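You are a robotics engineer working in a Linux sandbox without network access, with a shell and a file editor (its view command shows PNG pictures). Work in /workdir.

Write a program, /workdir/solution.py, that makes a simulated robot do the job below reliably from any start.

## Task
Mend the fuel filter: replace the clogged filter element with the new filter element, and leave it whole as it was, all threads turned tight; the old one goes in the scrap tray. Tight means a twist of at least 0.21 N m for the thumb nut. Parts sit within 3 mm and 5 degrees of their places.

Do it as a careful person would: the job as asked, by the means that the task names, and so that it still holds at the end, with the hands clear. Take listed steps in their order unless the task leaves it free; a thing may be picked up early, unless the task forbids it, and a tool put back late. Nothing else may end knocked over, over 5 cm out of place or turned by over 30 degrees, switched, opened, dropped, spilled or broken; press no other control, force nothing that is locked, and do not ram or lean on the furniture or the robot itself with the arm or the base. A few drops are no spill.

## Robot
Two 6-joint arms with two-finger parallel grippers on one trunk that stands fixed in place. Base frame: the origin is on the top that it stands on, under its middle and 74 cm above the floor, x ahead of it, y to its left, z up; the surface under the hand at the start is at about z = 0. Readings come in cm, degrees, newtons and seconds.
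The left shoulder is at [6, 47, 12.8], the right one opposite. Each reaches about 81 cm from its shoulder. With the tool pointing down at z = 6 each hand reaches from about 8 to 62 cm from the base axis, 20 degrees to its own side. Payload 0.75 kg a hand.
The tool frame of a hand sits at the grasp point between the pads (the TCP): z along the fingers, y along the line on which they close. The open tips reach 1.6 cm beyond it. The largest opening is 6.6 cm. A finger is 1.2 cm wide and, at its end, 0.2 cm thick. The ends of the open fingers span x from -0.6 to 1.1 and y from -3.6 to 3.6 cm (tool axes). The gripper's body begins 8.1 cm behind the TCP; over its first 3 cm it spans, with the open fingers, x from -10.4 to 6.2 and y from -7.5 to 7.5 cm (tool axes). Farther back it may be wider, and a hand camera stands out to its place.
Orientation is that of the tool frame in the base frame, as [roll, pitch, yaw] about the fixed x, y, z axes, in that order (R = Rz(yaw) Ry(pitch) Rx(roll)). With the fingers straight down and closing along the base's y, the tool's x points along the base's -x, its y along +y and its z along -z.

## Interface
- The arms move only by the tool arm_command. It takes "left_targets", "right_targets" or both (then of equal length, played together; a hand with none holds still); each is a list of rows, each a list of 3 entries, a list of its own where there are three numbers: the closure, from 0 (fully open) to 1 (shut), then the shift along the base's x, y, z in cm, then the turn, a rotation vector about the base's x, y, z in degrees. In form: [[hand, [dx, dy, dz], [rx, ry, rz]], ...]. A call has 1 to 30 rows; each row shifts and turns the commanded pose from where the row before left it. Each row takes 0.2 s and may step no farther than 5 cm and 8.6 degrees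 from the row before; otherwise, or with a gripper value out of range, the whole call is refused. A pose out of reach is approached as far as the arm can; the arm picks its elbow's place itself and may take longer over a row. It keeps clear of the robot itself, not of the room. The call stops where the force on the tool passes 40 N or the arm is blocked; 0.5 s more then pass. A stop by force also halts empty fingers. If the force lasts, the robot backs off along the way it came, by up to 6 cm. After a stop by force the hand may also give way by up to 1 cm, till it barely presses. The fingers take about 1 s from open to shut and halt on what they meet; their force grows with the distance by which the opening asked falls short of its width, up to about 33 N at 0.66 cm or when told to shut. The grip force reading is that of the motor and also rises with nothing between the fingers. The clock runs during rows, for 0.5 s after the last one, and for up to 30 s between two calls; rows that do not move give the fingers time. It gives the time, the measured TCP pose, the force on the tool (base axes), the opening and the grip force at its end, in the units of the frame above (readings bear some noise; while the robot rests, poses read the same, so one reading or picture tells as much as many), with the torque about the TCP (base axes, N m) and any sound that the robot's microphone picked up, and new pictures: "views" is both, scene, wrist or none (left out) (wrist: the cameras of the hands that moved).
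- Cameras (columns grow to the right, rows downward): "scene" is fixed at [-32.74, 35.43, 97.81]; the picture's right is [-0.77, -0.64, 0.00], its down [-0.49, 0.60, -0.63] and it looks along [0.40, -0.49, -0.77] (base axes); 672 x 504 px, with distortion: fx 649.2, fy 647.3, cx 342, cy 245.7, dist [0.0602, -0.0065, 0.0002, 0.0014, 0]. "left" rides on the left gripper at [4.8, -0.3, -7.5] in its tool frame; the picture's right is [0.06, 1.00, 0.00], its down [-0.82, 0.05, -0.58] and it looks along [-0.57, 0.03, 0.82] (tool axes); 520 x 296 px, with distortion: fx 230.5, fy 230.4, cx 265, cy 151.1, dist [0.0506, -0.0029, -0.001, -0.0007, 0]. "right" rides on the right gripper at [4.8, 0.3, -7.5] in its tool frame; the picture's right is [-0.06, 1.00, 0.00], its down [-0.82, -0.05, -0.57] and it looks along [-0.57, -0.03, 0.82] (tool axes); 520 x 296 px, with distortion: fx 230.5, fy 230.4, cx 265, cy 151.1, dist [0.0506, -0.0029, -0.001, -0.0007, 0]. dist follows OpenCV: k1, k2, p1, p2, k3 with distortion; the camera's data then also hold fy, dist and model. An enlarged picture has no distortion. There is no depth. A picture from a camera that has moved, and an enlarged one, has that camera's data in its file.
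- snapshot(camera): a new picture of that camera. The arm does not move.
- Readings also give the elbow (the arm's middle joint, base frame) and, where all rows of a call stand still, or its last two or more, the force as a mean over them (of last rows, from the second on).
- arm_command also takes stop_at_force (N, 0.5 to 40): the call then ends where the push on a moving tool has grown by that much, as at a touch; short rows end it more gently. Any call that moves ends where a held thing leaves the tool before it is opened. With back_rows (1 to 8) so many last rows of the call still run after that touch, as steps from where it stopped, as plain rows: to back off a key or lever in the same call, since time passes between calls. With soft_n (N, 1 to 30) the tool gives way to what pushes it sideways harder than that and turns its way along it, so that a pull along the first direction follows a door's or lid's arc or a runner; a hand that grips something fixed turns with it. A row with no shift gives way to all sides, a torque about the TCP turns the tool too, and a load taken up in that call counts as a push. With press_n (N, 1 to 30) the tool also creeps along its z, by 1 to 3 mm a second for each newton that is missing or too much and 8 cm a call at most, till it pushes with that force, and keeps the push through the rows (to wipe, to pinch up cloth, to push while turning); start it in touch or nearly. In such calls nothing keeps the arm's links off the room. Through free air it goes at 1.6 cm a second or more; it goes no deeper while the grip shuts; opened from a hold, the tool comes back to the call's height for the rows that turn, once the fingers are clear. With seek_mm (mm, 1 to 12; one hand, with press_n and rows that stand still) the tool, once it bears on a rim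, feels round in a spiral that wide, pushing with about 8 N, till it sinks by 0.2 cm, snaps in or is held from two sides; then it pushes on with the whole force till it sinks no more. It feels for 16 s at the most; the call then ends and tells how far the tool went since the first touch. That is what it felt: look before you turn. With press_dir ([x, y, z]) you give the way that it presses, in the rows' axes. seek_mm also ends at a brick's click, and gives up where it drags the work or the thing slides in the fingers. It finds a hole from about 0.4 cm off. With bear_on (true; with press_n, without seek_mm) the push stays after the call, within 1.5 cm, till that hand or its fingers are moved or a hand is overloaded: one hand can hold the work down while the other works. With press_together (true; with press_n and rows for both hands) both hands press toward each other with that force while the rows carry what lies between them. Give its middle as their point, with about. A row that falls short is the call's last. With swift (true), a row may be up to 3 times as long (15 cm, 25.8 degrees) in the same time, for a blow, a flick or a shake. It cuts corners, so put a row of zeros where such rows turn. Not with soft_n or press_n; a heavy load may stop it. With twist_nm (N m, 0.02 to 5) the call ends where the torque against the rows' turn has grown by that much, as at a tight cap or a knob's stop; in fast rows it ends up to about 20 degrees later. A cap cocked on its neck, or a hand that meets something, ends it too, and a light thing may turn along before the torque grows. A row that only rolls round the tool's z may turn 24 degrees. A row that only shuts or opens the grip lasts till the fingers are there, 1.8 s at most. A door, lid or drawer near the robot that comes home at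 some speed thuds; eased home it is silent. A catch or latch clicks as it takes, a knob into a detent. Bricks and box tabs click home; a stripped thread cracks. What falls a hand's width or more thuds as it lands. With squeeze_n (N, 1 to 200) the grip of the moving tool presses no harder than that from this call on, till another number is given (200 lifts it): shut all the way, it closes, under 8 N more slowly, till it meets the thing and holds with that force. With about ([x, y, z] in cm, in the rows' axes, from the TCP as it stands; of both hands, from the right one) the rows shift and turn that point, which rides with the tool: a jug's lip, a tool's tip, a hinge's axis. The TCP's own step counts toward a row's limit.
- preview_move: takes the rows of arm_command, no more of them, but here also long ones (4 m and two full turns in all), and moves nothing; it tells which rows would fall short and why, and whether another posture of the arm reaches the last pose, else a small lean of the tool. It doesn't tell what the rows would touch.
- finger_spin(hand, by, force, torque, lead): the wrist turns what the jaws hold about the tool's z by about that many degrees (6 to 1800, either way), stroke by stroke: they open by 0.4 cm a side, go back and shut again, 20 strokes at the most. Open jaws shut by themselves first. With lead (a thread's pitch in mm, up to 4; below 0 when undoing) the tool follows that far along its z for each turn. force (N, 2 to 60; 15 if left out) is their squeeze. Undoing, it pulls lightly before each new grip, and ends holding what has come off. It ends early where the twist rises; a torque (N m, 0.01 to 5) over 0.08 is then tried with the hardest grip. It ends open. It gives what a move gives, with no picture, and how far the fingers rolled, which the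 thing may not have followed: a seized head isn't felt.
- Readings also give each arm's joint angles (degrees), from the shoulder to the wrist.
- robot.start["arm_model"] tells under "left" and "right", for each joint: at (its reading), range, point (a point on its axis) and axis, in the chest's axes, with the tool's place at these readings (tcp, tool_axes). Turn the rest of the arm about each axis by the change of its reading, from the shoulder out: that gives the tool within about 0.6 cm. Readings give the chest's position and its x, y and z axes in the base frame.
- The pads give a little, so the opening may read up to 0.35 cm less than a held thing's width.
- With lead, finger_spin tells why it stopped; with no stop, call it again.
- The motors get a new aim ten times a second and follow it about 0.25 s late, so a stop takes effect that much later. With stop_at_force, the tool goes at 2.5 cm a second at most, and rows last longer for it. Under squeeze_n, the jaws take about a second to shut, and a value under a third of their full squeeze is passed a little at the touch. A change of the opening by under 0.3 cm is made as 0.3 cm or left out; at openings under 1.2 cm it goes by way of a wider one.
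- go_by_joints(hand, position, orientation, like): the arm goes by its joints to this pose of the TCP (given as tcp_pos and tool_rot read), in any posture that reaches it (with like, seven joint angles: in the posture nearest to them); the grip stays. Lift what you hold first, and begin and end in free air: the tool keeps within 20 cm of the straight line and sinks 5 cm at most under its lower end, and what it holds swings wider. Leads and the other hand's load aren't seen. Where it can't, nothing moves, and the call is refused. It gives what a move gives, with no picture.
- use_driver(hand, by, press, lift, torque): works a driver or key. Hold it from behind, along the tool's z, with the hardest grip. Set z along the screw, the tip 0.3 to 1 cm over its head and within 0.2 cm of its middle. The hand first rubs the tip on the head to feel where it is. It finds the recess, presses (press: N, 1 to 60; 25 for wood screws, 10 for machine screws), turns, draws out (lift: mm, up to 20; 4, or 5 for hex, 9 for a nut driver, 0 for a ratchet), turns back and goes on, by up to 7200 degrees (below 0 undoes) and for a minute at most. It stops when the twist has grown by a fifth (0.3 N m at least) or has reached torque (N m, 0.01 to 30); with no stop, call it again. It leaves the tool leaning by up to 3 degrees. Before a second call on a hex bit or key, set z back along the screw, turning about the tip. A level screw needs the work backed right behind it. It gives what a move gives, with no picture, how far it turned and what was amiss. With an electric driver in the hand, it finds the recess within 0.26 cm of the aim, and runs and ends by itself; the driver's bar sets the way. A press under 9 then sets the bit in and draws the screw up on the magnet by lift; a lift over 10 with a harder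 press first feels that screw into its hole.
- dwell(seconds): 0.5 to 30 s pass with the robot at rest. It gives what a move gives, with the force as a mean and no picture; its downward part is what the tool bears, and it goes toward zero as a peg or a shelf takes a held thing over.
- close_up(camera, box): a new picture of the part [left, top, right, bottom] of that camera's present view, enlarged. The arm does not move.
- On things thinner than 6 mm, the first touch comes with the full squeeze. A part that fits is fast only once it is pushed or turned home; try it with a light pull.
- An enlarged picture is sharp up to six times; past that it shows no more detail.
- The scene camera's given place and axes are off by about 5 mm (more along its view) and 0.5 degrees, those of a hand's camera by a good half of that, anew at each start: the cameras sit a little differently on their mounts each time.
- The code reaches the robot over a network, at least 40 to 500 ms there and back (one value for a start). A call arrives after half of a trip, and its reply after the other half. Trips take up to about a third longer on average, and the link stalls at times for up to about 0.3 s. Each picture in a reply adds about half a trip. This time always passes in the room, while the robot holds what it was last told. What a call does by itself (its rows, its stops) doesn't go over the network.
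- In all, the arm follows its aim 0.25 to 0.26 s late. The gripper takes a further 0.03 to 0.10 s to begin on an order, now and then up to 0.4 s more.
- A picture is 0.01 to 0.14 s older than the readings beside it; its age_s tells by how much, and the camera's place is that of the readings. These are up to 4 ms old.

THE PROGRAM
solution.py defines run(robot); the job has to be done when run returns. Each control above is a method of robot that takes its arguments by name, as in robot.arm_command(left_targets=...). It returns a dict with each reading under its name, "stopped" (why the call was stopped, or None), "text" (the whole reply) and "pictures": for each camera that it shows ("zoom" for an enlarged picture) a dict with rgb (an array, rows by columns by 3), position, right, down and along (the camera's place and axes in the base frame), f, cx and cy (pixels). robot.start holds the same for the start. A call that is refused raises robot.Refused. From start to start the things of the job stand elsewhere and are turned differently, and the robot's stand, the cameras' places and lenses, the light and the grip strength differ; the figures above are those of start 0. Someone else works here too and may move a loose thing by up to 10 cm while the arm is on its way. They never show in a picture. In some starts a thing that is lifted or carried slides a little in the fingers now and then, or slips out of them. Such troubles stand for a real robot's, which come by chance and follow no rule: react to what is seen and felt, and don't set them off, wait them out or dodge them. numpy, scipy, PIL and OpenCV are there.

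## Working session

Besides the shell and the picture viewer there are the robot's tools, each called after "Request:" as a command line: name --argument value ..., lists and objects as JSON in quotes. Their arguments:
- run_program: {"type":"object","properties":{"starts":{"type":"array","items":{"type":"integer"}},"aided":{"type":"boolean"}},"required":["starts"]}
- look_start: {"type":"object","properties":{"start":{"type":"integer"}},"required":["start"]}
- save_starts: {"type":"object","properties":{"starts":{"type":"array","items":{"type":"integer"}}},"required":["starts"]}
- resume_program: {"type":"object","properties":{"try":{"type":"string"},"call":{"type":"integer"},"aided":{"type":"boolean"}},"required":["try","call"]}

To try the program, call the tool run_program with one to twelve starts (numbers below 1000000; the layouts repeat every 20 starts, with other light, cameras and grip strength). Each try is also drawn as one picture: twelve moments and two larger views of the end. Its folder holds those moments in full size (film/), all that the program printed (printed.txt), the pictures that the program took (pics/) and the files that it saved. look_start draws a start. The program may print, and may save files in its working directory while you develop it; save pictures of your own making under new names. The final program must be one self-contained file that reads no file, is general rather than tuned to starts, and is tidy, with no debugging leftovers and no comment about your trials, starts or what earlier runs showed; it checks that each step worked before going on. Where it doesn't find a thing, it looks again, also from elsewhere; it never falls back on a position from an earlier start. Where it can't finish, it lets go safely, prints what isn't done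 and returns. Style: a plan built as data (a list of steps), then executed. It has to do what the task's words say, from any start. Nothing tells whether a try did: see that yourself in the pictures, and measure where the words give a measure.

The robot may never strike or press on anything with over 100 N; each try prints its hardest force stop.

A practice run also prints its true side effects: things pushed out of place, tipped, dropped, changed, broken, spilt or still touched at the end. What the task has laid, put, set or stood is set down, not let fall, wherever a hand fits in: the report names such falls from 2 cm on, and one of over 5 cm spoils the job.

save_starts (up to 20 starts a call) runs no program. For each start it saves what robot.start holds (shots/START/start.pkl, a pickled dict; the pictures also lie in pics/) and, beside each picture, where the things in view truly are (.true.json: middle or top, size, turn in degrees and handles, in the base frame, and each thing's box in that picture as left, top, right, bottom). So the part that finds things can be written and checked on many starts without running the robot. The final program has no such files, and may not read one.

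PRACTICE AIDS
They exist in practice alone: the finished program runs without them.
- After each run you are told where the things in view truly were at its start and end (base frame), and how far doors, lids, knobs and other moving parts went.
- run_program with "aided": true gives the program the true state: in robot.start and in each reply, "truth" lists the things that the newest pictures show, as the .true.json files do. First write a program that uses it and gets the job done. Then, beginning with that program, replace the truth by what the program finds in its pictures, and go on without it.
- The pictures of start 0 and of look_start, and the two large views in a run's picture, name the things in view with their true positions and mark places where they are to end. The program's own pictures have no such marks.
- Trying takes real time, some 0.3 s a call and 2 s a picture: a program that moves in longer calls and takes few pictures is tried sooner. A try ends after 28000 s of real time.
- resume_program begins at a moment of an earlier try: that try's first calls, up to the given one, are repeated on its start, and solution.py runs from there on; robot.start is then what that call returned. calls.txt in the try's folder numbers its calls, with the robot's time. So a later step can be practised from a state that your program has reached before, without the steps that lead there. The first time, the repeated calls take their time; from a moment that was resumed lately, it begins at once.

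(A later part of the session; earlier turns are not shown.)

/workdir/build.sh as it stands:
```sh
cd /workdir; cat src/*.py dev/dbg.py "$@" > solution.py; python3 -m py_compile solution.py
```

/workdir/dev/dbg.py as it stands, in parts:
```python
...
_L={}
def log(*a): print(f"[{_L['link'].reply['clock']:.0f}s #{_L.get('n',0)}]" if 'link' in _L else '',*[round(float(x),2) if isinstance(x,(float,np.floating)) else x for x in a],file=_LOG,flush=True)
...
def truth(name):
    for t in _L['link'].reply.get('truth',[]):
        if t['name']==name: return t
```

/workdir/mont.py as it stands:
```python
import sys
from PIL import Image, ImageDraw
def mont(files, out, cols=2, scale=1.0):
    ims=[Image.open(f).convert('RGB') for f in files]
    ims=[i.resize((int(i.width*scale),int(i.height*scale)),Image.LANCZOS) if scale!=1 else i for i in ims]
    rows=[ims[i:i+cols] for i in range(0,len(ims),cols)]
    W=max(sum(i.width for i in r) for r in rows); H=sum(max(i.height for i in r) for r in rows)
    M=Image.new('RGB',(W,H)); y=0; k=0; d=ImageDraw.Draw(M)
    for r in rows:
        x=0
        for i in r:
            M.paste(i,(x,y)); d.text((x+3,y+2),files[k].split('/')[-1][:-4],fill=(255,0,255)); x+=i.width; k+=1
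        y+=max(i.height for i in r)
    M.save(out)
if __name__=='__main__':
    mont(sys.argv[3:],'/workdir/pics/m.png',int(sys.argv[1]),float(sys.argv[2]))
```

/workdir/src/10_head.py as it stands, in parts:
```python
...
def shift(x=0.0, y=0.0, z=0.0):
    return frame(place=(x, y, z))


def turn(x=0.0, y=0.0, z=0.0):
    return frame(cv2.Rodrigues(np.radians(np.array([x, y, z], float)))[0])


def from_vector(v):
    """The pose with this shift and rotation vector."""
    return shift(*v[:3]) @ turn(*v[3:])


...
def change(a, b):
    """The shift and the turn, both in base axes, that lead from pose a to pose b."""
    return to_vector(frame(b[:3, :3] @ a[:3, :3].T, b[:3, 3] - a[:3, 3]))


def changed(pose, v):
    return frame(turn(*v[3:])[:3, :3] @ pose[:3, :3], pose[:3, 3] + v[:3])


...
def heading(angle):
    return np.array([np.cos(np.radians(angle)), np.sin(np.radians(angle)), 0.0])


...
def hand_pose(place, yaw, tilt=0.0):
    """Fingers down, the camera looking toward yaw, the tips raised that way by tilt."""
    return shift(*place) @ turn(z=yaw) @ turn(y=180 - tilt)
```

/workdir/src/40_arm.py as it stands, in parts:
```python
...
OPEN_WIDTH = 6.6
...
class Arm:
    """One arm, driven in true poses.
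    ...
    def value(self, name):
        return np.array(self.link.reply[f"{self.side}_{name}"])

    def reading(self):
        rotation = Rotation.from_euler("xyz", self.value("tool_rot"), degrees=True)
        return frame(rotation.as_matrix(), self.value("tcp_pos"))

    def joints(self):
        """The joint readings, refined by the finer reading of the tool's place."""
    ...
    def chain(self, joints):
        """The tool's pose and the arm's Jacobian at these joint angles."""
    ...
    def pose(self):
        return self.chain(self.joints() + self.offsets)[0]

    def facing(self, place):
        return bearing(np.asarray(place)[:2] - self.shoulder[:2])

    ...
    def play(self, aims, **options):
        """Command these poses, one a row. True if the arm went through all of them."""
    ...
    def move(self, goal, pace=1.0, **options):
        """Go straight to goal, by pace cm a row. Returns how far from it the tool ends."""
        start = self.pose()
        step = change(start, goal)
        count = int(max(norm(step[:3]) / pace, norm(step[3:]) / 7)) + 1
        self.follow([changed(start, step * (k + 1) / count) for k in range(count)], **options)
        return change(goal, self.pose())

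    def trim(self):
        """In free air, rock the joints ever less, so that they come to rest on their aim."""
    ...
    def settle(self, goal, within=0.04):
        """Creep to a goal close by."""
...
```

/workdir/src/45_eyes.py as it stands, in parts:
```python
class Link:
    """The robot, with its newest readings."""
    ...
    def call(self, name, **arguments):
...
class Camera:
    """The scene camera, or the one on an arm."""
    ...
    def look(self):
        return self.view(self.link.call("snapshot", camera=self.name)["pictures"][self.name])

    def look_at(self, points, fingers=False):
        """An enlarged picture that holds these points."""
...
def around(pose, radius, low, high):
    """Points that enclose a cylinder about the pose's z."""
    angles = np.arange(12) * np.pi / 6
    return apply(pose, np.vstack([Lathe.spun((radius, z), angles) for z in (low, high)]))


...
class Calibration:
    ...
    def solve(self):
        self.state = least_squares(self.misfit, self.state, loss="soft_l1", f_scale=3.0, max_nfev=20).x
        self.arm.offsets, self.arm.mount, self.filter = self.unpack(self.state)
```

View /workdir/start0/pics/000_scene.png

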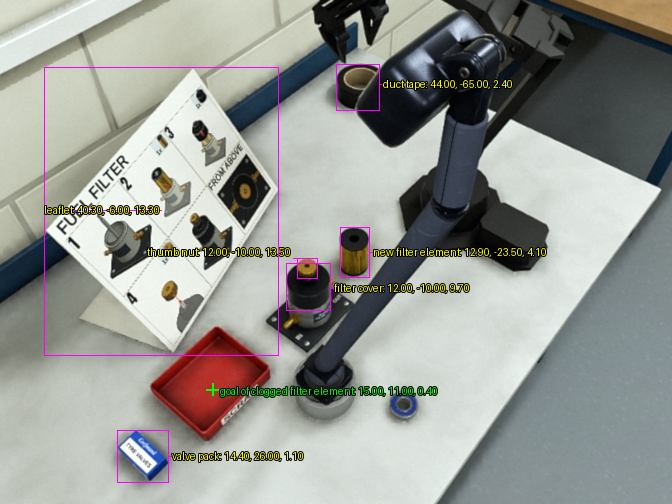

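```bash
cd /workdir && head -22 runs/013_start9/log.txt | cut -c1-400; python3 -c "
import pickle
s=pickle.load(open('shots/9/start.pkl','rb')); print(s.keys()); print(s['text'][:1500]); print(s['arm_model']['right'])"
```

```text
[3s #3] filter 0.82 267 [-1.32  0.4  -0.34  0.35  1.79  0.24]
[3s #4] fingers 1.0 84 [ 0.17 -0.03 -0.07 -0.07  0.1  -0.05]
[3s #4] [ 0.68 -0.24 -0.22 -1.64 -0.11  0.82  0.02  0.13  0.09 -0.11 -0.02  0.   -0.26  0.33  0.08] [ 27.24 -14.97   0.  ] 0.11
[8s #7] filter 0.86 273 [ 0.06 -0.02  0.12  0.55 -0.16  0.16]
[8s #7] [ 0.7   0.21 -0.58 -1.67  0.26  1.37  0.04  0.12  0.08 -0.16 -0.09 -0.   -0.25  0.19 -0.39] [ 27.25 -15.11   0.  ] 2.48
[14s #10] filter 0.81 241 [-0.1   0.    0.05 -0.52 -0.09  0.09]
[14s #10] [ 0.59  0.72 -1.11 -1.44  0.15  0.48  0.07  0.08  0.05 -0.21 -0.26 -0.03 -0.18  0.54  0.33] [ 27.32 -14.76   0.  ] 2.12
[18s #13] filter 0.87 241 [ 0.04 -0.03  0.   -0.12  0.04 -0.09]
[18s #14] fingers 1.0 84 [ 0.05  0.01 -0.01 -0.1   0.06 -0.05]
[18s #14] [ 0.6   0.77 -1.17 -1.46  0.11  0.67  0.07  0.1   0.07 -0.19 -0.23 -0.02 -0.13  0.59  0.11] [ 27.37 -14.71   0.  ] 1.81
[28s #21] at nut [-0.02 -0.04 14.48 -0.14  0.02  0.04] [1.1 0.2 0.5] [-0.03  0.04 -0.03] 6.6 0.0
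[102s #24] finger_spin {'hand': 'right', 'by': -1800, 'force': 15, 'lead': -1.25} ['fingers rolled: -870.0', 'strokes: 6']
[102s #24] spun [ -0.18  -0.09  14.7    0.32   1.48 147.46] [ 0.1 -0.6 -0.2] [ 0.03 -0.05 -0.02] 4.86 0.2
[102s #24] clock: 101.8
left_tcp_pos: [29.98, 46.94, 32.37]
left_tool_rot: [-180.0, -1.2, 180.0]
left_contact_force: [0.2, 0.3, -0.5]
left_mean force: [-0.23, -0.17, 0.09]
left_moment: [0.0, 0.0, -0.01]
left_width: 6.6
left_grip_force: 0.2
left_joint angles: [0.2, -19.0, 0.0, 91.0, 0.0, 109.2, 0.2]
dict_keys(['stopped', 'text', 'clock', 'left_tcp_pos', 'left_tool_rot', 'left_contact_force', 'left_moment', 'left_width', 'left_grip_force', 'left_joint angles', 'left_elbow', 'right_tcp_pos', 'right_tool_rot', 'right_contact_force', 'right_moment', 'right_width', 'right_grip_force', 'right_joint angles', 'right_elbow', 'chest position', 'chest axes', 'pictures', 'arm_model'])
clock: 0.0
left_tcp_pos: [29.98, 46.93, 32.36]
left_tool_rot: [179.9, -1.0, 180.0]
left_contact_force: [-0.4, 1.0, 0.8]
left_moment: [-0.03, 0.02, 0.01]
left_width: 6.6
left_grip_force: 0.0
left_joint angles: [0.3, -19.0, 0.0, 91.1, -0.1, 109.0, 0.2]
left_elbow: [1.81, 46.99, 43.11]
right_tcp_pos: [29.58, -29.64, 31.83]
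right_tool_rot: [-179.4, -0.8, -179.8]
right_contact_force: [-0.1, 0.3, 0.0]
right_moment: [0.03, 0.05, -0.05]
right_width: 6.6
right_grip_force: 0.0
right_joint angles: [36.4, -9.7, 0.0, 83.4, 0.0, 107.4, 36.1]
right_elbow: [6.7, -46.5, 43.42]
chest position: [0.0, -0.01, 12.79]
chest axes: [[1.0, 0.0004, 0.0], [-0.0004, 1.0, 0.0], [0.0, 0.0, 1.0]]
{'at': [36.36, -9.65, 0.0, 83.36, 0.02, 107.36, 36.13], 'range': [[-175.0, 175.0], [-104.0, 70.0], [0.0, 0.0], [2.0, 178.0], [-175.0, 175.0], [-105.0, 126.0], [-175.0, 175.0]], 'point': [[6.0, -47.0, -4.8], [6.0, -47.0, 0.0], [6.0, -47.0, 0.0], [6.68, -46.5, 30.58], [22.13, -35.12, 36.19], [29.86, -29.43, 39.0], [29.71, -29.54, 28.52]], 'axis': [[0.0, 0.0, 1.0], [-0.5929, 0.8053, 0.0], [0.0, 0.0, 0.0], [-0.5929, 0.8053, 0.0], [0.7729, 0.5691, 0.2806], [-0.5929, 0.8052, 0.0003], [-0.0151, -0.0108, -0.9998]], 'slides': [False, False, False, False, False, False, False], 'tcp': [29.57, -29.65, 19.03], 'tool_axes': [[-0.9999, -0.0032, 0.0144], [-0.0034, 0.9999, -0.0107], [-0.0143, -0.0108, -0.9998]]}
```

```bash
cd /workdir && python3 mont.py 3 0.8 runs/013_start9/pics/0{16,26,27,30,33,36}_zoom.png
```

```text
(no output)
```

View /workdir/pics/m.png

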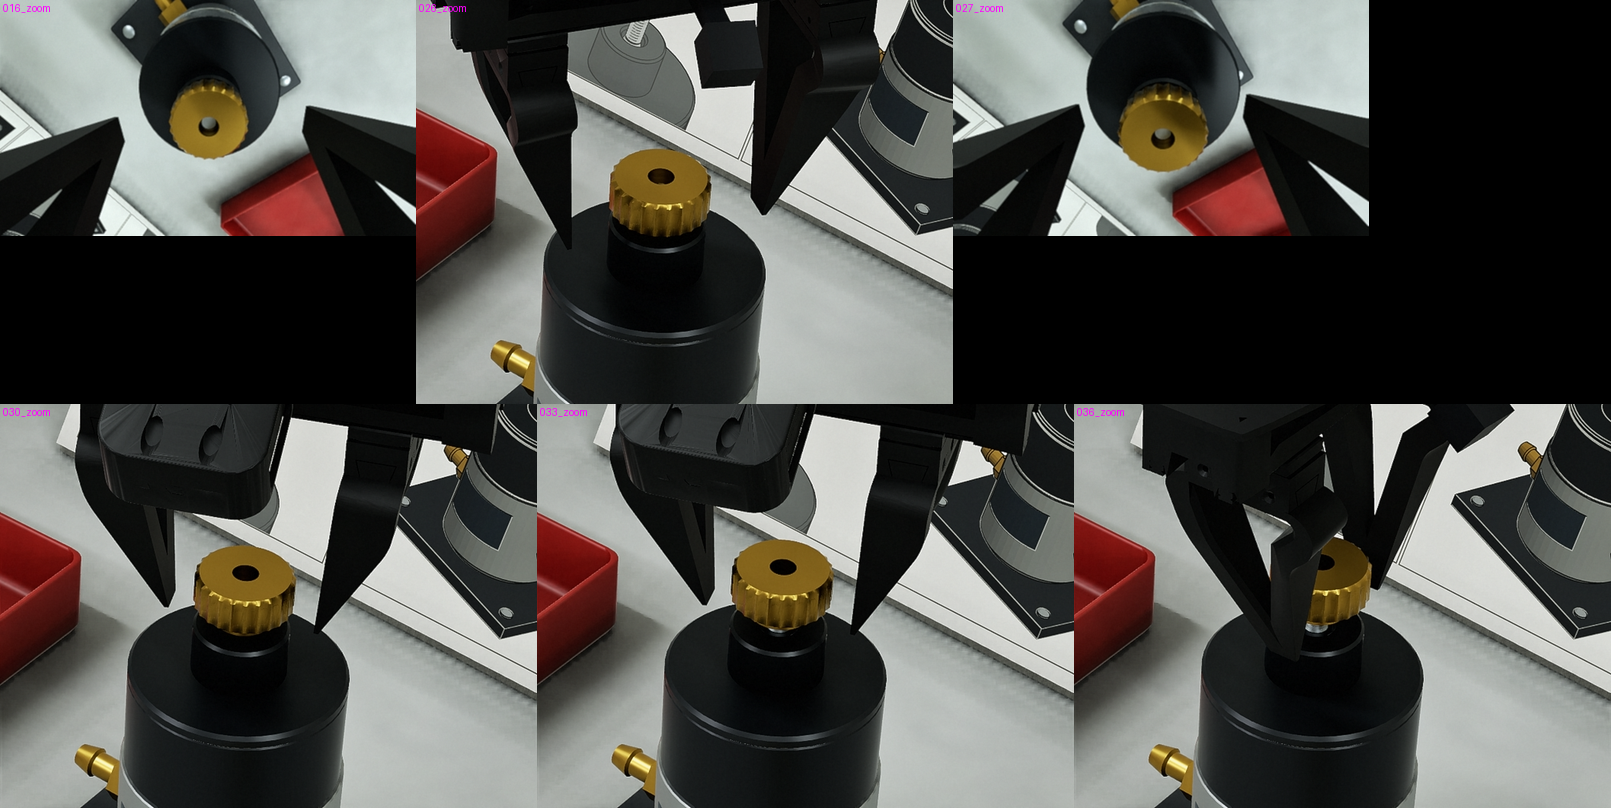

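```bash
cd /workdir && python3 - <<'E'
import re
p='src/40_arm.py'
s=open(p).read()
s+='''
    def grip(self, width, **options):
        """Set the fingers to this opening; 0 shuts them. Returns the opening that they end at."""
        self.closure = float(np.clip(1 - width / OPEN_WIDTH, 0, 1))
        self.play([self.aim] * 2, **options)
        return float(self.value("width"))

    def roll(self, angle, pace=23.0, **options):
        """Roll about the tool's own axis. Returns how far the wrist went."""
        count, before = int(abs(angle) / pace) + 1, self.joints()[5]
        row = [self.closure, [0, 0, 0], (self.aim[:3, 2] * angle / count).tolist()]
        self.aim = self.aim @ turn(z=angle)
        if self.link.call("arm_command", **{f"{self.side}_targets": [row] * count}, **options)["stopped"]:
            self.aim = self.reading()
        return self.joints()[5] - before
'''
open(p,'w').write(s)
E
cat > dev/res9.py <<'E'
def boot(robot):
    s=_pickle.load(open('/workdir/shots/9/start.pkl','rb')); now=dict(robot.start)
    class R:
        start=s; Refused=robot.Refused
        def __getattr__(self,n): return getattr(robot,n)
    L=Link(R()); A=Arm(L,'right'); cam=Camera(L,A); scene=Camera(L); _L['link']=L
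    st=np.array([ 0.6,0.77,-1.17,-1.46,0.11,0.67,0.07,0.1,0.07,-0.19,-0.23,-0.02])
    A.offsets=st[:6]; A.mount=A.mount@from_vector(st[6:]); L.reply.update(now); A.aim=A.reading()
    F=shift(27.37,-14.71,0)@turn(z=-90)
    return L,A,cam,scene,F
E
cat > dev/exp2.py <<'E'
def run(robot):
    L,A,cam,scene,F=boot(robot); y=A.facing(F[:3,3])
    def at(z,back=0,dy=0): return hand_pose(F[:3,3]-back*heading(y+dy)+(0,0,z),y+dy)
    def rep(tag): log(tag,change(at(0),A.pose()),'j6',A.joints()[5],A.value('contact_force'),A.value('moment'),A.value('width'),A.value('grip_force'))
    def tr(*names):
        scene.look_at(around(F,5,10,18))
        for n in names: log('   ',truth(n))
    A.trim(); A.move(at(15.0),.3); A.settle(at(15.0)); rep('at nut')
    log('roll',A.roll(150-A.joints()[5])); rep('wound')
    for k in range(11):
        A.grip(0,squeeze_n=200 if k==0 else 12); rep('shut')
        if k==0: A.roll(-30,5); rep('cracked'); A.roll(-270)
        else: A.roll(-300)
        rep('turned')
        z=A.pose()[2,3]; low=A.aim
        A.play([shift(z=.4)@low,shift(z=.8)@low,shift(z=1.2)@low,shift(z=1.2)@low]); rep('pulled')
        tr('thumb nut','filter cover')
        if A.pose()[2,3]-z>.6: break
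        A.play([shift(z=.1)@low]*2); rep('back')
        A.grip(4.6); A.roll(300); rep('wound')
    cam.look_at(around(A.pose(),3,0,3),fingers=True)
    p=A.pose(); A.move(shift(z=3)@p,.5); rep('up'); tr('thumb nut','filter cover'); cam.look()
E
sh build.sh dev/res9.py dev/exp2.py
```

```text
(no output)
```

Request:
resume_program --try "013_start9" --call 21 --aided true

```text
start 9: the program ran to its end; ended at 142 s after 64 calls; force stops 0; side effects: ws filter nut is still touched; picture: runs/014_start9/film.png
truly, at the start (base frame, cm): new filter element middle [16.3, -24.6, 4.1], turned 92.0 degrees; filter cover middle [27.0, -15.0, 9.7], turned -90.0 degrees; thumb nut middle [27.0, -15.0, 13.5], turned -90.0 degrees; scrap top [30.0, 6.0, 0.4], turned -90.0 degrees; leaflet middle [53.7, -14.4, 13.3], turned -93.0 degrees; valve pack middle [29.4, 21.0, 1.1], turned 180.0 degrees; ball bearing middle [3.4, -11.0, 0.7], turned -97.0 degrees
truly, at the end (base frame, cm): new filter element middle [16.3, -24.6, 4.1], turned 92.0 degrees; filter cover middle [27.0, -15.0, 9.7], turned -90.0 degrees; thumb nut middle [27.1, -15.1, 19.0], turned 161.0 degrees; scrap top [30.0, 6.0, 0.4], turned -90.0 degrees; leaflet middle [53.7, -14.4, 13.3], turned -93.0 degrees; scrap tray middle [30.0, 6.0, 1.8], turned -90.0 degrees; ball bearing middle [3.4, -11.0, 0.7], turned -97.0 degrees; valve pack middle [29.4, 21.0, 1.1], turned 180.0 degrees
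```

```bash
cd /workdir && cut -c1-200 runs/014_start9/log.txt; ls runs/014_start9/pics; tail -12 runs/014_start9/calls.txt
```

```text
[36s #5] at nut [-0.05 -0.01 14.9  -0.22  0.22 -0.18] j6 -0.51 [1.1 2.5 0.1] [ 0.02 -0.03 -0.05] 6.6 0.1
[38s #6] roll 149.84
[38s #6] wound [  -0.31   -0.52   15.33   -2.16   -3.12 -149.6 ] j6 149.32 [-1.1 -1.8 -1.1] [ 0.01 -0.02  0.06] 6.6 0.0
[39s #7] shut [  -0.06   -0.48   15.35   -1.71   -3.02 -150.17] j6 149.74 [-1.8 -1.5  0. ] [ 0.07 -0.2   0.02] 3.09 33.6
[42s #8] cracked [   0.17   -0.44   15.36   -1.41   -2.66 -121.4 ] j6 121.12 [ 0.6  0.6 -0.6] [ 0.19 -0.31 -0.09] 3.12 32.9
[45s #9] turned [ -0.41  -0.19  15.41   2.52   2.38 148.83] j6 -150.1 [-2.8 -1.   0.3] [ 0.02 -0.09 -0.06] 3.09 33.1
[46s #10] pulled [ -0.4   -0.17  15.44   3.01   3.86 149.21] j6 -150.48 [ -1.    3.2 -16.3] [ 0.18  0.03 -0.04] 3.09 33.6
[46s #11]     {'name': 'thumb nut', 'centre': [27.0, -15.0, 13.6], 'size': [3.2, 3.2, 1.8], 'yaw': -149.0, 'tilt': 0, 'foot_top_z': [12.7, 14.5]}
[46s #11]     {'name': 'filter cover', 'centre': [27.0, -15.0, 9.7], 'size': [7.4, 7.4, 5.8], 'yaw': -90.0, 'tilt': 0, 'foot_top_z': [6.8, 12.6]}
[47s #12] back [ -0.41  -0.17  15.43   3.03   3.77 149.2 ] j6 -150.49 [-2.9 -1.6  4.7] [-0.2   0.13 -0.03] 3.09 33.1
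[52s #14] wound [  -0.18   -0.55   15.4    -2.06   -3.06 -149.53] j6 149.09 [ 0.  -2.9 -0.7] [ 0.02 -0.03  0.01] 4.59 0.1
[54s #15] shut [  -0.04   -0.49   15.41   -1.96   -2.87 -150.33] j6 149.7 [-0.8 -1.6 -0.3] [ 0.02 -0.1   0.03] 3.15 9.9
[58s #16] turned [ -0.3   -0.17  15.45   2.33   2.1  148.95] j6 -150.28 [-0.1  0.1  0.9] [ 0.03 -0.06 -0.04] 3.12 10.0
[60s #17] pulled [ -0.45  -0.22  15.83   3.     3.2  149.43] j6 -150.75 [-1.7  1.9 -9.5] [ 0.08  0.02 -0.03] 3.06 9.5
[60s #18]     {'name': 'thumb nut', 'centre': [27.0, -15.0, 13.7], 'size': [3.2, 3.2, 1.8], 'yaw': 161.0, 'tilt': 0, 'foot_top_z': [12.8, 14.6]}
[60s #18]     {'name': 'filter cover', 'centre': [27.0, -15.0, 9.7], 'size': [7.4, 7.4, 5.8], 'yaw': -90.0, 'tilt': 0, 'foot_top_z': [6.8, 12.6]}
[61s #19] back [ -0.46  -0.22  15.81   2.78   2.64 149.5 ] j6 -150.8 [-3.5  0.1  5. ] [-0.12  0.09 -0.05] 3.06 9.5
[66s #21] wound [  -0.26   -0.45   15.55   -1.98   -2.96 -149.51] j6 149.22 [-1.8 -2.9 -0.8] [ 0.05 -0.04  0.01] 4.56 0.1
[68s #22] shut [  -0.07   -0.45   15.53   -1.88   -3.02 -150.4 ] j6 149.93 [-0.9 -3.1  0.4] [ 0.02 -0.08  0.06] 3.06 10.2
[72s #23] turned [ -0.37  -0.21  15.63   2.37   1.92 149.05] j6 -150.38 [-2.   3.   0.4] [ 0.02 -0.05 -0.07] 3.06 9.7
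[73s #24] pulled [ -0.41  -0.21  16.04   2.79   3.37 149.47] j6 -150.7 [ -0.7   1.2 -10.3] [ 0.08  0.01 -0.04] 3.09 10.4
[73s #25]     {'name': 'thumb nut', 'centre': [27.0, -15.0, 13.8], 'size': [3.2, 3.2, 1.8], 'yaw': 101.0, 'tilt': 0, 'foot_top_z': [12.9, 14.7]}
[73s #25]     {'name': 'filter cover', 'centre': [27.0, -15.0, 9.7], 'size': [7.4, 7.4, 5.8], 'yaw': -90.0, 'tilt': 0, 'foot_top_z': [6.8, 12.6]}
[74s #26] back [ -0.41  -0.21  16.04   2.68   3.16 149.49] j6 -150.69 [-3.1 -1.7  5.6] [-0.12  0.1  -0.01] 3.06 9.7
[80s #28] wound [  -0.22   -0.47   15.59   -1.92   -3.17 -149.54] j6 149.29 [-0.8 -1.9 -0.4] [ 0.02 -0.05  0.03] 4.56 0.1
[82s #29] shut [  -0.06   -0.35   15.56   -1.91   -2.7  -150.19] j6 149.64 [-0.9 -1.1 -0.3] [ 0.01 -0.1   0.02] 3.06 9.7
[85s #30] turned [ -0.31  -0.16  15.65   2.35   2.13 149.16] j6 -150.47 [-0.6  1.  -0.3] [-0.01 -0.08 -0.09] 3.06 9.2
[86s #31] pulled [ -0.42  -0.21  16.07   2.83   3.49 149.58] j6 -150.8 [ -0.9   2.7 -10.1] [ 0.09 -0.01 -0.02] 3.09 9.7
[86s #32]     {'name': 'thumb nut', 'centre': [27.0, -15.0, 13.9], 'size': [3.2, 3.2, 1.8], 'yaw': 41.0, 'tilt': 0, 'foot_top_z': [13.0, 14.8]}
[86s #32]     {'name': 'filter cover', 'centre': [27.0, -15.0, 9.7], 'size': [7.4, 7.4, 5.8], 'yaw': -90.0, 'tilt': 0, 'foot_top_z': [6.8, 12.6]}
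[88s #33] back [ -0.42  -0.21  16.07   2.7    3.1  149.69] j6 -150.89 [-3.3 -0.8  5.9] [-0.14  0.08 -0.08] 3.06 9.8
[93s #35] wound [  -0.2    -0.43   15.79   -1.91   -2.93 -149.59] j6 149.25 [-1.4 -1.5 -0.7] [-0.01 -0.03  0.03] 4.56 0.1
[95s #36] shut [  -0.06   -0.44   15.78   -2.08   -3.1  -150.23] j6 149.71 [-1.5 -1.6  2.5] [-0.11  0.01 -0.03] 3.06 10.3
[98s #37] turned [ -0.38  -0.2   15.84   2.55   2.44 148.8 ] j6 -150.11 [-2.9 -1.4  0.5] [ 0.04 -0.06 -0.06] 3.06 9.5
[100s #38] pulled [ -0.41  -0.22  16.23   3.03   3.83 149.54] j6 -150.82 [ -0.8  -0.2 -10.3] [ 0.11  0.02 -0.03] 3.09 10.1
[100s #39]     {'name': 'thumb nut', 'centre': [27.0, -15.0, 14.0], 'size': [3.2, 3.2, 1.8], 'yaw': -19.0, 'tilt': 0, 'foot_top_z': [13.1, 14.9]}
[100s #39]     {'name': 'filter cover', 'centre': [27.0, -15.0, 9.7], 'size': [7.4, 7.4, 5.8], 'yaw': -90.0, 'tilt': 0, 'foot_top_z': [6.8, 12.6]}
[101s #40] back [ -0.35  -0.19  16.16   2.84   3.67 149.55] j6 -150.81 [-3.9 -3.5  6.4] [-0.1   0.13 -0.07] 3.09 10.2
[106s #42] wound [  -0.22   -0.41   15.84   -2.09   -3.04 -149.43] j6 149.11 [-1.1 -1.8 -1.3] [ 0.04 -0.02  0.02] 4.56 0.0
[108s #43] shut [  -0.04   -0.36   15.83   -1.89   -2.67 -150.01] j6 149.43 [-0.6 -2.4  0.1] [ 0.01 -0.08  0.02] 3.06 9.9
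[112s #44] turned [ -0.3   -0.17  15.91   2.66   2.41 148.68] j6 -150.12 [-1.4  0.1 -0.6] [ 0.09 -0.06 -0.01] 3.06 10.1
[113s #45] pulled [ -0.41  -0.2   16.32   3.14   3.38 149.49] j6 -150.86 [ -0.9   2.5 -10.4] [0.08 0.01 0.  ] 3.09 9.9
[113s #46]     {'name': 'thumb nut', 'centre': [27.0, -15.0, 14.1], 'size': [3.2, 3.2, 1.8], 'yaw': -79.0, 'tilt': 0, 'foot_top_z': [13.2, 15.0]}
[113s #46]     {'name': 'filter cover', 'centre': [27.0, -15.0, 9.7], 'size': [7.4, 7.4, 5.8], 'yaw': -90.0, 'tilt': 0, 'foot_top_z': [6.8, 12.6]}
[114s #47] back [ -0.41  -0.21  16.31   3.02   3.26 149.56] j6 -150.9 [-2.3 -1.4  5.2] [-0.11  0.12 -0.03] 3.06 9.9
[120s #49] wound [  -0.27   -0.41   15.96   -2.07   -2.9  -149.37] j6 149.07 [-2.  -2.5 -0.8] [0.03 0.01 0.03] 4.56 0.0
[122s #50] shut [  -0.05   -0.49   15.96   -1.84   -2.95 -150.25] j6 149.7 [-0.8 -2.3  0.1] [-0.02 -0.04  0.03] 3.06 9.7
[125s #51] turned [ -0.37  -0.24  16.05   2.57   2.12 149.  ] j6 -150.4 [-1.   0.6  0.3] [-0.03 -0.08 -0.06] 3.06 10.2
[126s #52] pulled [ -0.41  -0.17  16.47   3.06   3.7  149.44] j6 -150.7 [-1.5 -0.2 -9.5] [ 0.04  0.02 -0.05] 3.09 10.1
[126s #53]     {'name': 'thumb nut', 'centre': [27.0, -15.0, 14.2], 'size': [3.2, 3.2, 1.8], 'yaw': -139.0, 'tilt': 0, 'foot_top_z': [13.3, 15.1]}
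[126s #53]     {'name': 'filter cover', 'centre': [27.0, -15.0, 9.7], 'size': [7.4, 7.4, 5.8], 'yaw': -90.0, 'tilt': 0, 'foot_top_z': [6.8, 12.6]}
[128s #54] back [ -0.42  -0.19  16.46   2.76   2.86 149.46] j6 -150.71 [-3.6 -2.5  9. ] [-0.08  0.07  0.01] 3.06 9.9
[133s #56] wound [  -0.21   -0.43   16.12   -2.09   -3.09 -149.34] j6 149.02 [-1.5 -2.4 -0.5] [ 0.01 -0.02  0.07] 4.56 0.1
[135s #57] shut [  -0.04   -0.38   16.09   -1.91   -2.75 -150.06] j6 149.49 [-0.6 -1.2  0.7] [-0.03 -0.08  0.08] 3.06 9.9
[138s #58] turned [ -0.27  -0.17  16.15   2.3    2.03 149.03] j6 -150.37 [-1.  -1.   0.7] [ 0.15 -0.04 -0.04] 3.06 9.9
[140s #59] pulled [ -0.28  -0.29  17.15   2.73   3.21 149.36] j6 -150.77 [-2.  -1.8 -2.6] [ 0.05  0.   -0.01] 3.06 9.4
[140s #60]     {'name': 'thumb nut', 'centre': [27.0, -15.1, 15.3], 'size': [3.2, 3.2, 1.8], 'yaw': 160.0, 'tilt': 3, 'foot_top_z': [14.3, 16.3]}
[140s #60]     {'name': 'filter cover', 'centre': [27.0, -15.0, 9.7], 'size': [7.4, 7.4, 5.8], 'yaw': -90.0, 'tilt': 0, 'foot_top_z': [6.8, 12.6]}
[142s #62] up [ -0.18  -0.27  20.84   4.32   4.75 149.74] j6 -151.52 [-1.6 -1.8 -1.9] [ 0.03 -0.05  0.01] 3.06 9.6
[142s #63]     {'name': 'thumb nut', 'centre': [27.1, -15.1, 19.0], 'size': [3.2, 3.2, 1.8], 'yaw': 161.0, 'tilt': 4, 'foot_top_z': [17.9, 20.0]}
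[142s #63]     {'name': 'filter cover', 'centre': [27.0, -15.0, 9.7], 'size': [7.4, 7.4, 5.8], 'yaw': -90.0, 'tilt': 0, 'foot_top_z': [6.8, 12.6]}
040_zoom.json
040_zoom.png
049_zoom.json
049_zoom.png
058_zoom.json
058_zoom.png
067_zoom.json
067_zoom.png
076_zoom.json
076_zoom.png
085_zoom.json
085_zoom.png
094_zoom.json
094_zoom.png
102_zoom.json
102_zoom.png
103_zoom.json
103_zoom.png
106_zoom.json
106_zoom.png
107_right.json
107_right.png
74 126.4 s close_up
75 127.5 s arm_command
76 129.2 s arm_command
77 132.6 s arm_command
78 134.8 s arm_command
79 138.2 s arm_command
80 139.7 s arm_command
81 139.8 s close_up
82 140.0 s close_up
83 142.1 s arm_command
84 142.2 s close_up
85 142.4 s snapshot
```

```bash
cd /workdir && cat > dev/exp3.py <<'E'
def run(robot):
    L,A,cam,scene,F=boot(robot); y=A.facing(F[:3,3]); A.closure=1.0
    def at(z,back=0,dy=0): return hand_pose(F[:3,3]-back*heading(y+dy)+(0,0,z),y+dy)
    def rep(tag): log(tag,A.pose()[:3,3],'z',np.degrees(A.pose()[:2,2]),'j',A.joints(),A.value('contact_force'),A.value('moment'),A.value('width'),A.value('grip_force'))
    rep('start'); A.trim(); rep('trim'); A.move(at(21,0,90),2,learn=False); A.move(at(21),2,learn=False); rep('moved'); A.trim(); rep('trim')
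    for a in (150,-150,-150,150): A.roll(a); rep(f'roll {a}')
    for a in (75,75,-300,150): A.roll(a,8); rep(f'slow roll {a}')
    A.move(at(23),.5); rep('moved up')
    for a in (150,-150,-150,150): A.roll(a); rep(f'roll {a}')
    A.move(at(21),.5); rep('moved down')
    for a in (150,-150,-150,150): A.roll(a); rep(f'roll {a}')
    scene.look_at(around(F,5,10,20)); cam.look_at(around(F,4,10,15)); cam.look_at(around(A.pose(),3,0,3),fingers=True)
E
sh build.sh dev/res9.py dev/exp3.py
```

```text
(no output)
```

Request:
resume_program --try "014_start9" --call 85 --aided true

```text
start 9: the program crashed; ended at 169 s after 11 calls; force stops 0; side effects: ws filter nut is still touched; picture: runs/015_start9/film.png
truly, at the start (base frame, cm): new filter element middle [16.3, -24.6, 4.1], turned 92.0 degrees; filter cover middle [27.0, -15.0, 9.7], turned -90.0 degrees; thumb nut middle [27.0, -15.0, 13.5], turned -90.0 degrees; scrap top [30.0, 6.0, 0.4], turned -90.0 degrees; leaflet middle [53.7, -14.4, 13.3], turned -93.0 degrees; valve pack middle [29.4, 21.0, 1.1], turned 180.0 degrees; ball bearing middle [3.4, -11.0, 0.7], turned -97.0 degrees
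truly, at the end (base frame, cm): new filter element middle [16.3, -24.6, 4.1], turned 92.0 degrees; filter cover middle [27.0, -15.0, 9.7], turned -90.0 degrees; thumb nut middle [26.5, -14.7, 19.2], turned -138.0 degrees; scrap top [30.0, 6.0, 0.4], turned -90.0 degrees; scrap tray middle [30.0, 6.0, 1.8], turned -90.0 degrees; leaflet middle [53.7, -14.4, 13.3], turned -93.0 degrees; ball bearing middle [3.4, -11.0, 0.7], turned -97.0 degrees; valve pack middle [29.4, 21.0, 1.1], turned 180.0 degrees
Traceback (most recent call last):
  File "solution.py", line 566, in call
    reply = getattr(self.robot, name)(**arguments)
Refused: the rows must be a list of 1 to 30 entries

The above exception was the direct cause of the following exception:

Traceback (most recent call last):
  File "solution.py", line 704, in run
    for a in (75,75,-300,150): A.roll(a,8); rep(f'slow roll {a}')
                               ~~~~~~^^^^^
  File "solution.py", line 555, in roll
    if self.link.call("arm_command", **{f"{self.side}_targets": [row] * count}, **options)["stopped"]:
       ~~~~~~~~~~~~~~^^^^^^^^^^^^^^^^^^^^^^^^^^^^^^^^^^^^^^^^^^^^^^^^^^^^^^^^^^^^^^^^^^^^^
  File "solution.py", line 664, in _c
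    r=_call(self,name,**k)
  File "solution.py", line 568, in call
    raise Trouble(f"{name} was refused: {refusal}") from refusal
<run_path>.Trouble: arm_command was refused: the rows must be a list of 1 to 30 entries
```

```bash
cd /workdir && D=$(ls -d runs/* | tail -1); cut -c1-200 $D/log.txt; python3 mont.py 3 0.9 $(ls $D/pics/*zoom.png | tail -3); tail -1 $D/calls.txt
```

```text
[142s #0] start [ 27.18 -14.99  20.84] z [-4.   -2.57] j [  54.95    6.88   85.43    3.29   92.33 -151.52] [-1.9 -2.7 -1.8] [ 0.06 -0.03 -0.04] 3.06 9.8
[146s #1] trim [ 27.48 -15.    20.86] z [-3.98 -2.63] j [  54.61    7.22   84.94    3.22   92.53 -151.59] [ 0.  -0.4 -0.6] [ 0.04 -0.05  0.  ] 3.06 10.4
[152s #3] moved [ 27.09 -14.54  20.94] z [-0.87 -2.61] j [56.75  6.41 85.78  0.79 90.82 -0.28] [ 0.7  1.4 -1.4] [ 0.02 -0.04  0.02] 3.06 9.7
[155s #4] trim [ 26.92 -14.42  20.98] z [-1.37 -5.41] j [57.57  8.23 83.4  -0.23 94.03  0.42] [1.  1.1 0.6] [ 0.   -0.02  0.  ] 3.06 9.6
[157s #5] roll 150 [ 26.83 -14.62  21.11] z [-1.85 -7.96] j [ 57.97   9.45  81.68  -1.1   96.91 150.  ] [-2.7 -2.  -1.5] [-0.02  0.    0.04] 3.06 9.9
[159s #6] roll -150 [ 26.91 -14.23  20.71] z [-1.55 -5.75] j [57.74  8.82 83.13 -0.24 94.11  0.9 ] [ 1.3  2.5 -0.8] [ 0.    0.   -0.03] 3.06 9.8
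[161s #7] roll -150 [ 26.92 -14.6   21.16] z [-3.24 -7.29] j [  57.14    9.66   81.29    0.29   97.23 -149.06] [-1.7 -2.5 -2.2] [ 0.01  0.01 -0.03] 3.06 9.4
[163s #8] roll 150 [ 27.13 -14.29  20.69] z [-1.97 -5.52] j [57.2   8.98 82.95  0.19 94.14 -0.55] [ 2.4  3.5 -0.4] [-0.02  0.04  0.03] 3.06 10.6
[166s #9] slow roll 75 [ 26.99 -14.6   20.77] z [-0.87 -7.21] j [58.01  8.9  83.02 -1.52 95.02 75.32] [-1.  -0.7 -1.9] [0.09 0.01 0.04] 3.06 9.6
[168s #10] slow roll 75 [ 26.87 -14.55  21.08] z [-1.87 -8.13] j [ 58.     9.71  81.41  -1.17  97.09 149.91] [-1.8 -1.1 -1.9] [ 0.03 -0.03  0.02] 3.06 10.0
95 168.4 s arm_commandls: cannot access 'runs/015_start9/pics/*zoom.png': No such file or directory
Traceback (most recent call last):
  File "/workdir/mont.py", line 16, in <module>
    mont(sys.argv[3:],'/workdir/pics/m.png',int(sys.argv[1]),float(sys.argv[2]))
    ~~~~^^^^^^^^^^^^^^^^^^^^^^^^^^^^^^^^^^^^^^^^^^^^^^^^^^^^^^^^^^^^^^^^^^^^^^^^
  File "/workdir/mont.py", line 7, in mont
    W=max(sum(i.width for i in r) for r in rows); H=sum(max(i.height for i in r) for r in rows)
ValueError: max() iterable argument is empty
```

View /workdir/pics/m.png

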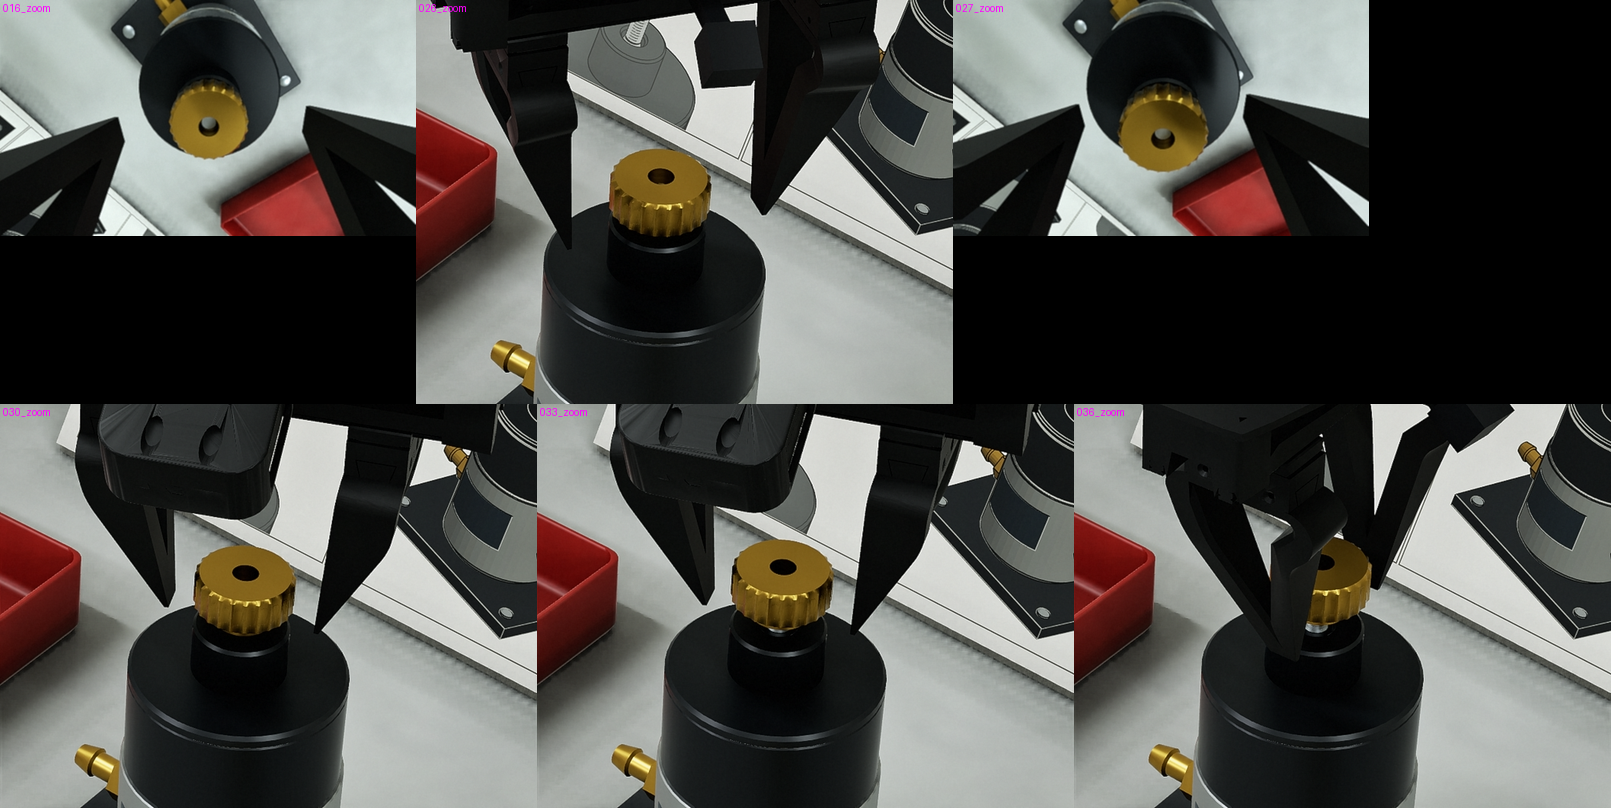

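```bash
cd /workdir && cat > dev/exp4.py <<'E'
def run(robot):
    L=Link(robot); _L['link']=L; out=[]
    for side in ('right','left'):
        A=Arm(L,side); r=A.reading(); A.aim=hand_pose(r[:3,3]+(0,0,.7),0)
        log(side,r[:3,3],A.joints(),A.solve(A.aim)-A.joints())
        for reach,z,yaw,tilt in ((25,30,0,0),(35,20,0,0),(45,20,0,0),(52,15,0,0),(52,8,0,0),(40,8,0,0),(40,8,120,0),(40,8,-120,0),(28,8,0,0),(22,15,0,0),(50,15,0,30),(57,12,0,30)):
            goal=hand_pose(A.shoulder*(1,1,0)+(reach,0,z),yaw,tilt); q=A.solve(goal)
            if q is None: continue
            st=change(A.aim,goal); n=int(max(norm(st[:3])/3,norm(st[3:])/8))+1; a0=A.aim
            if abs(yaw)==120 and norm(st[3:])>100 and yaw<0:
                A.play([hand_pose(goal[:3,3],0)]); a0=A.aim; st=change(a0,goal)
            A.play([changed(a0,st*(k+1)/n) for k in range(n)])
            pose,J=A.chain(q); way=np.sign(np.linalg.solve(J,np.r_[0,0,0,heading(45)]))
            sizes=[1.0, 1.0, -1.0, -1.0, 0.8, 0.8, -0.65, -0.65, 0.5, 0.5, -0.4, -0.4, 0.2, 0.0,0,0]
            A.play([A.chain(q+s*way*(1.6*A.slack+.3))[0] for s in sizes])
            log(side,reach,z,yaw,tilt,A.joints()-q,change(goal,A.reading()),(A.joints()-q)[[1,2,4]].sum()); out.append((side,q,A.joints()))
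        A.play([hand_pose(A.shoulder*(1,1,0)+(25,0,30),0)])
    _pickle.dump(out,open('sag.pkl','wb'))
E
sh build.sh dev/exp4.py
```

```text
(no output)
```

Request:
run_program --starts '[0,5]' --aided true

```text
start 0: the program crashed; ended at 61 s after 26 calls; force stops 9, the hardest at 62 N; side effects: none; picture: runs/016_start0/film.png
truly, at the start (base frame, cm): new filter element middle [12.9, -23.5, 4.1], turned -125.0 degrees; filter cover middle [12.0, -10.0, 9.7], turned -90.0 degrees; thumb nut middle [12.0, -10.0, 13.5], turned -90.0 degrees; scrap top [15.0, 11.0, 0.4], turned -90.0 degrees; duct tape middle [44.0, -65.0, 2.4], turned -30.0 degrees; valve pack middle [14.4, 26.0, 1.1], turned 180.0 degrees; leaflet middle [40.3, -6.0, 13.3], turned -72.0 degrees
truly, at the end (base frame, cm): new filter element middle [12.9, -23.5, 4.1], turned -125.0 degrees; filter cover middle [12.0, -10.0, 9.7], turned -90.0 degrees; thumb nut middle [12.0, -10.0, 13.5], turned -90.0 degrees; scrap top [15.0, 11.0, 0.4], turned -90.0 degrees; duct tape middle [44.0, -65.0, 2.4], turned -30.0 degrees; valve pack middle [14.4, 26.0, 1.1], turned 180.0 degrees
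Traceback (most recent call last):
  File "solution.py", line 691, in run
    A=Arm(L,side); r=A.reading(); A.aim=hand_pose(r[:3,3]+(0,0,.7),0)
  File "solution.py", line 420, in __init__
    self.mount = inv(self.reading()) @ given_pose(start["pictures"][side])
                                                  ~~~~~~~~~~~~~~~~~^^^^^^
KeyError: 'left'

start 5: the program crashed; ended at 69 s after 26 calls; force stops 9, the hardest at 54 N; side effects: none; picture: runs/016_start5/film.png
truly, at the start (base frame, cm): new filter element middle [7.7, -24.8, 4.1], turned -128.0 degrees; filter cover middle [17.0, -15.0, 9.7], turned -90.0 degrees; thumb nut middle [17.0, -15.0, 13.5], turned -90.0 degrees; scrap top [20.0, 6.0, 0.4], turned -90.0 degrees; leaflet middle [42.8, -26.3, 13.3], turned -101.0 degrees; valve pack middle [19.4, 21.0, 1.1], turned 180.0 degrees
truly, at the end (base frame, cm): new filter element middle [7.7, -24.8, 4.1], turned -128.0 degrees; filter cover middle [17.0, -15.0, 9.7], turned -90.0 degrees; thumb nut middle [17.0, -15.0, 13.5], turned -90.0 degrees; scrap top [20.0, 6.0, 0.4], turned -90.0 degrees; leaflet middle [32.7, -20.2, 13.3], turned -109.0 degrees; duct tape middle [49.0, -70.0, 2.4], turned -30.0 degrees; valve pack middle [19.4, 21.0, 1.1], turned 180.0 degrees
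Traceback (most recent call last):
  File "solution.py", line 691, in run
    A=Arm(L,side); r=A.reading(); A.aim=hand_pose(r[:3,3]+(0,0,.7),0)
  File "solution.py", line 420, in __init__
    self.mount = inv(self.reading()) @ given_pose(start["pictures"][side])
                                                  ~~~~~~~~~~~~~~~~~^^^^^^
KeyError: 'left'
```

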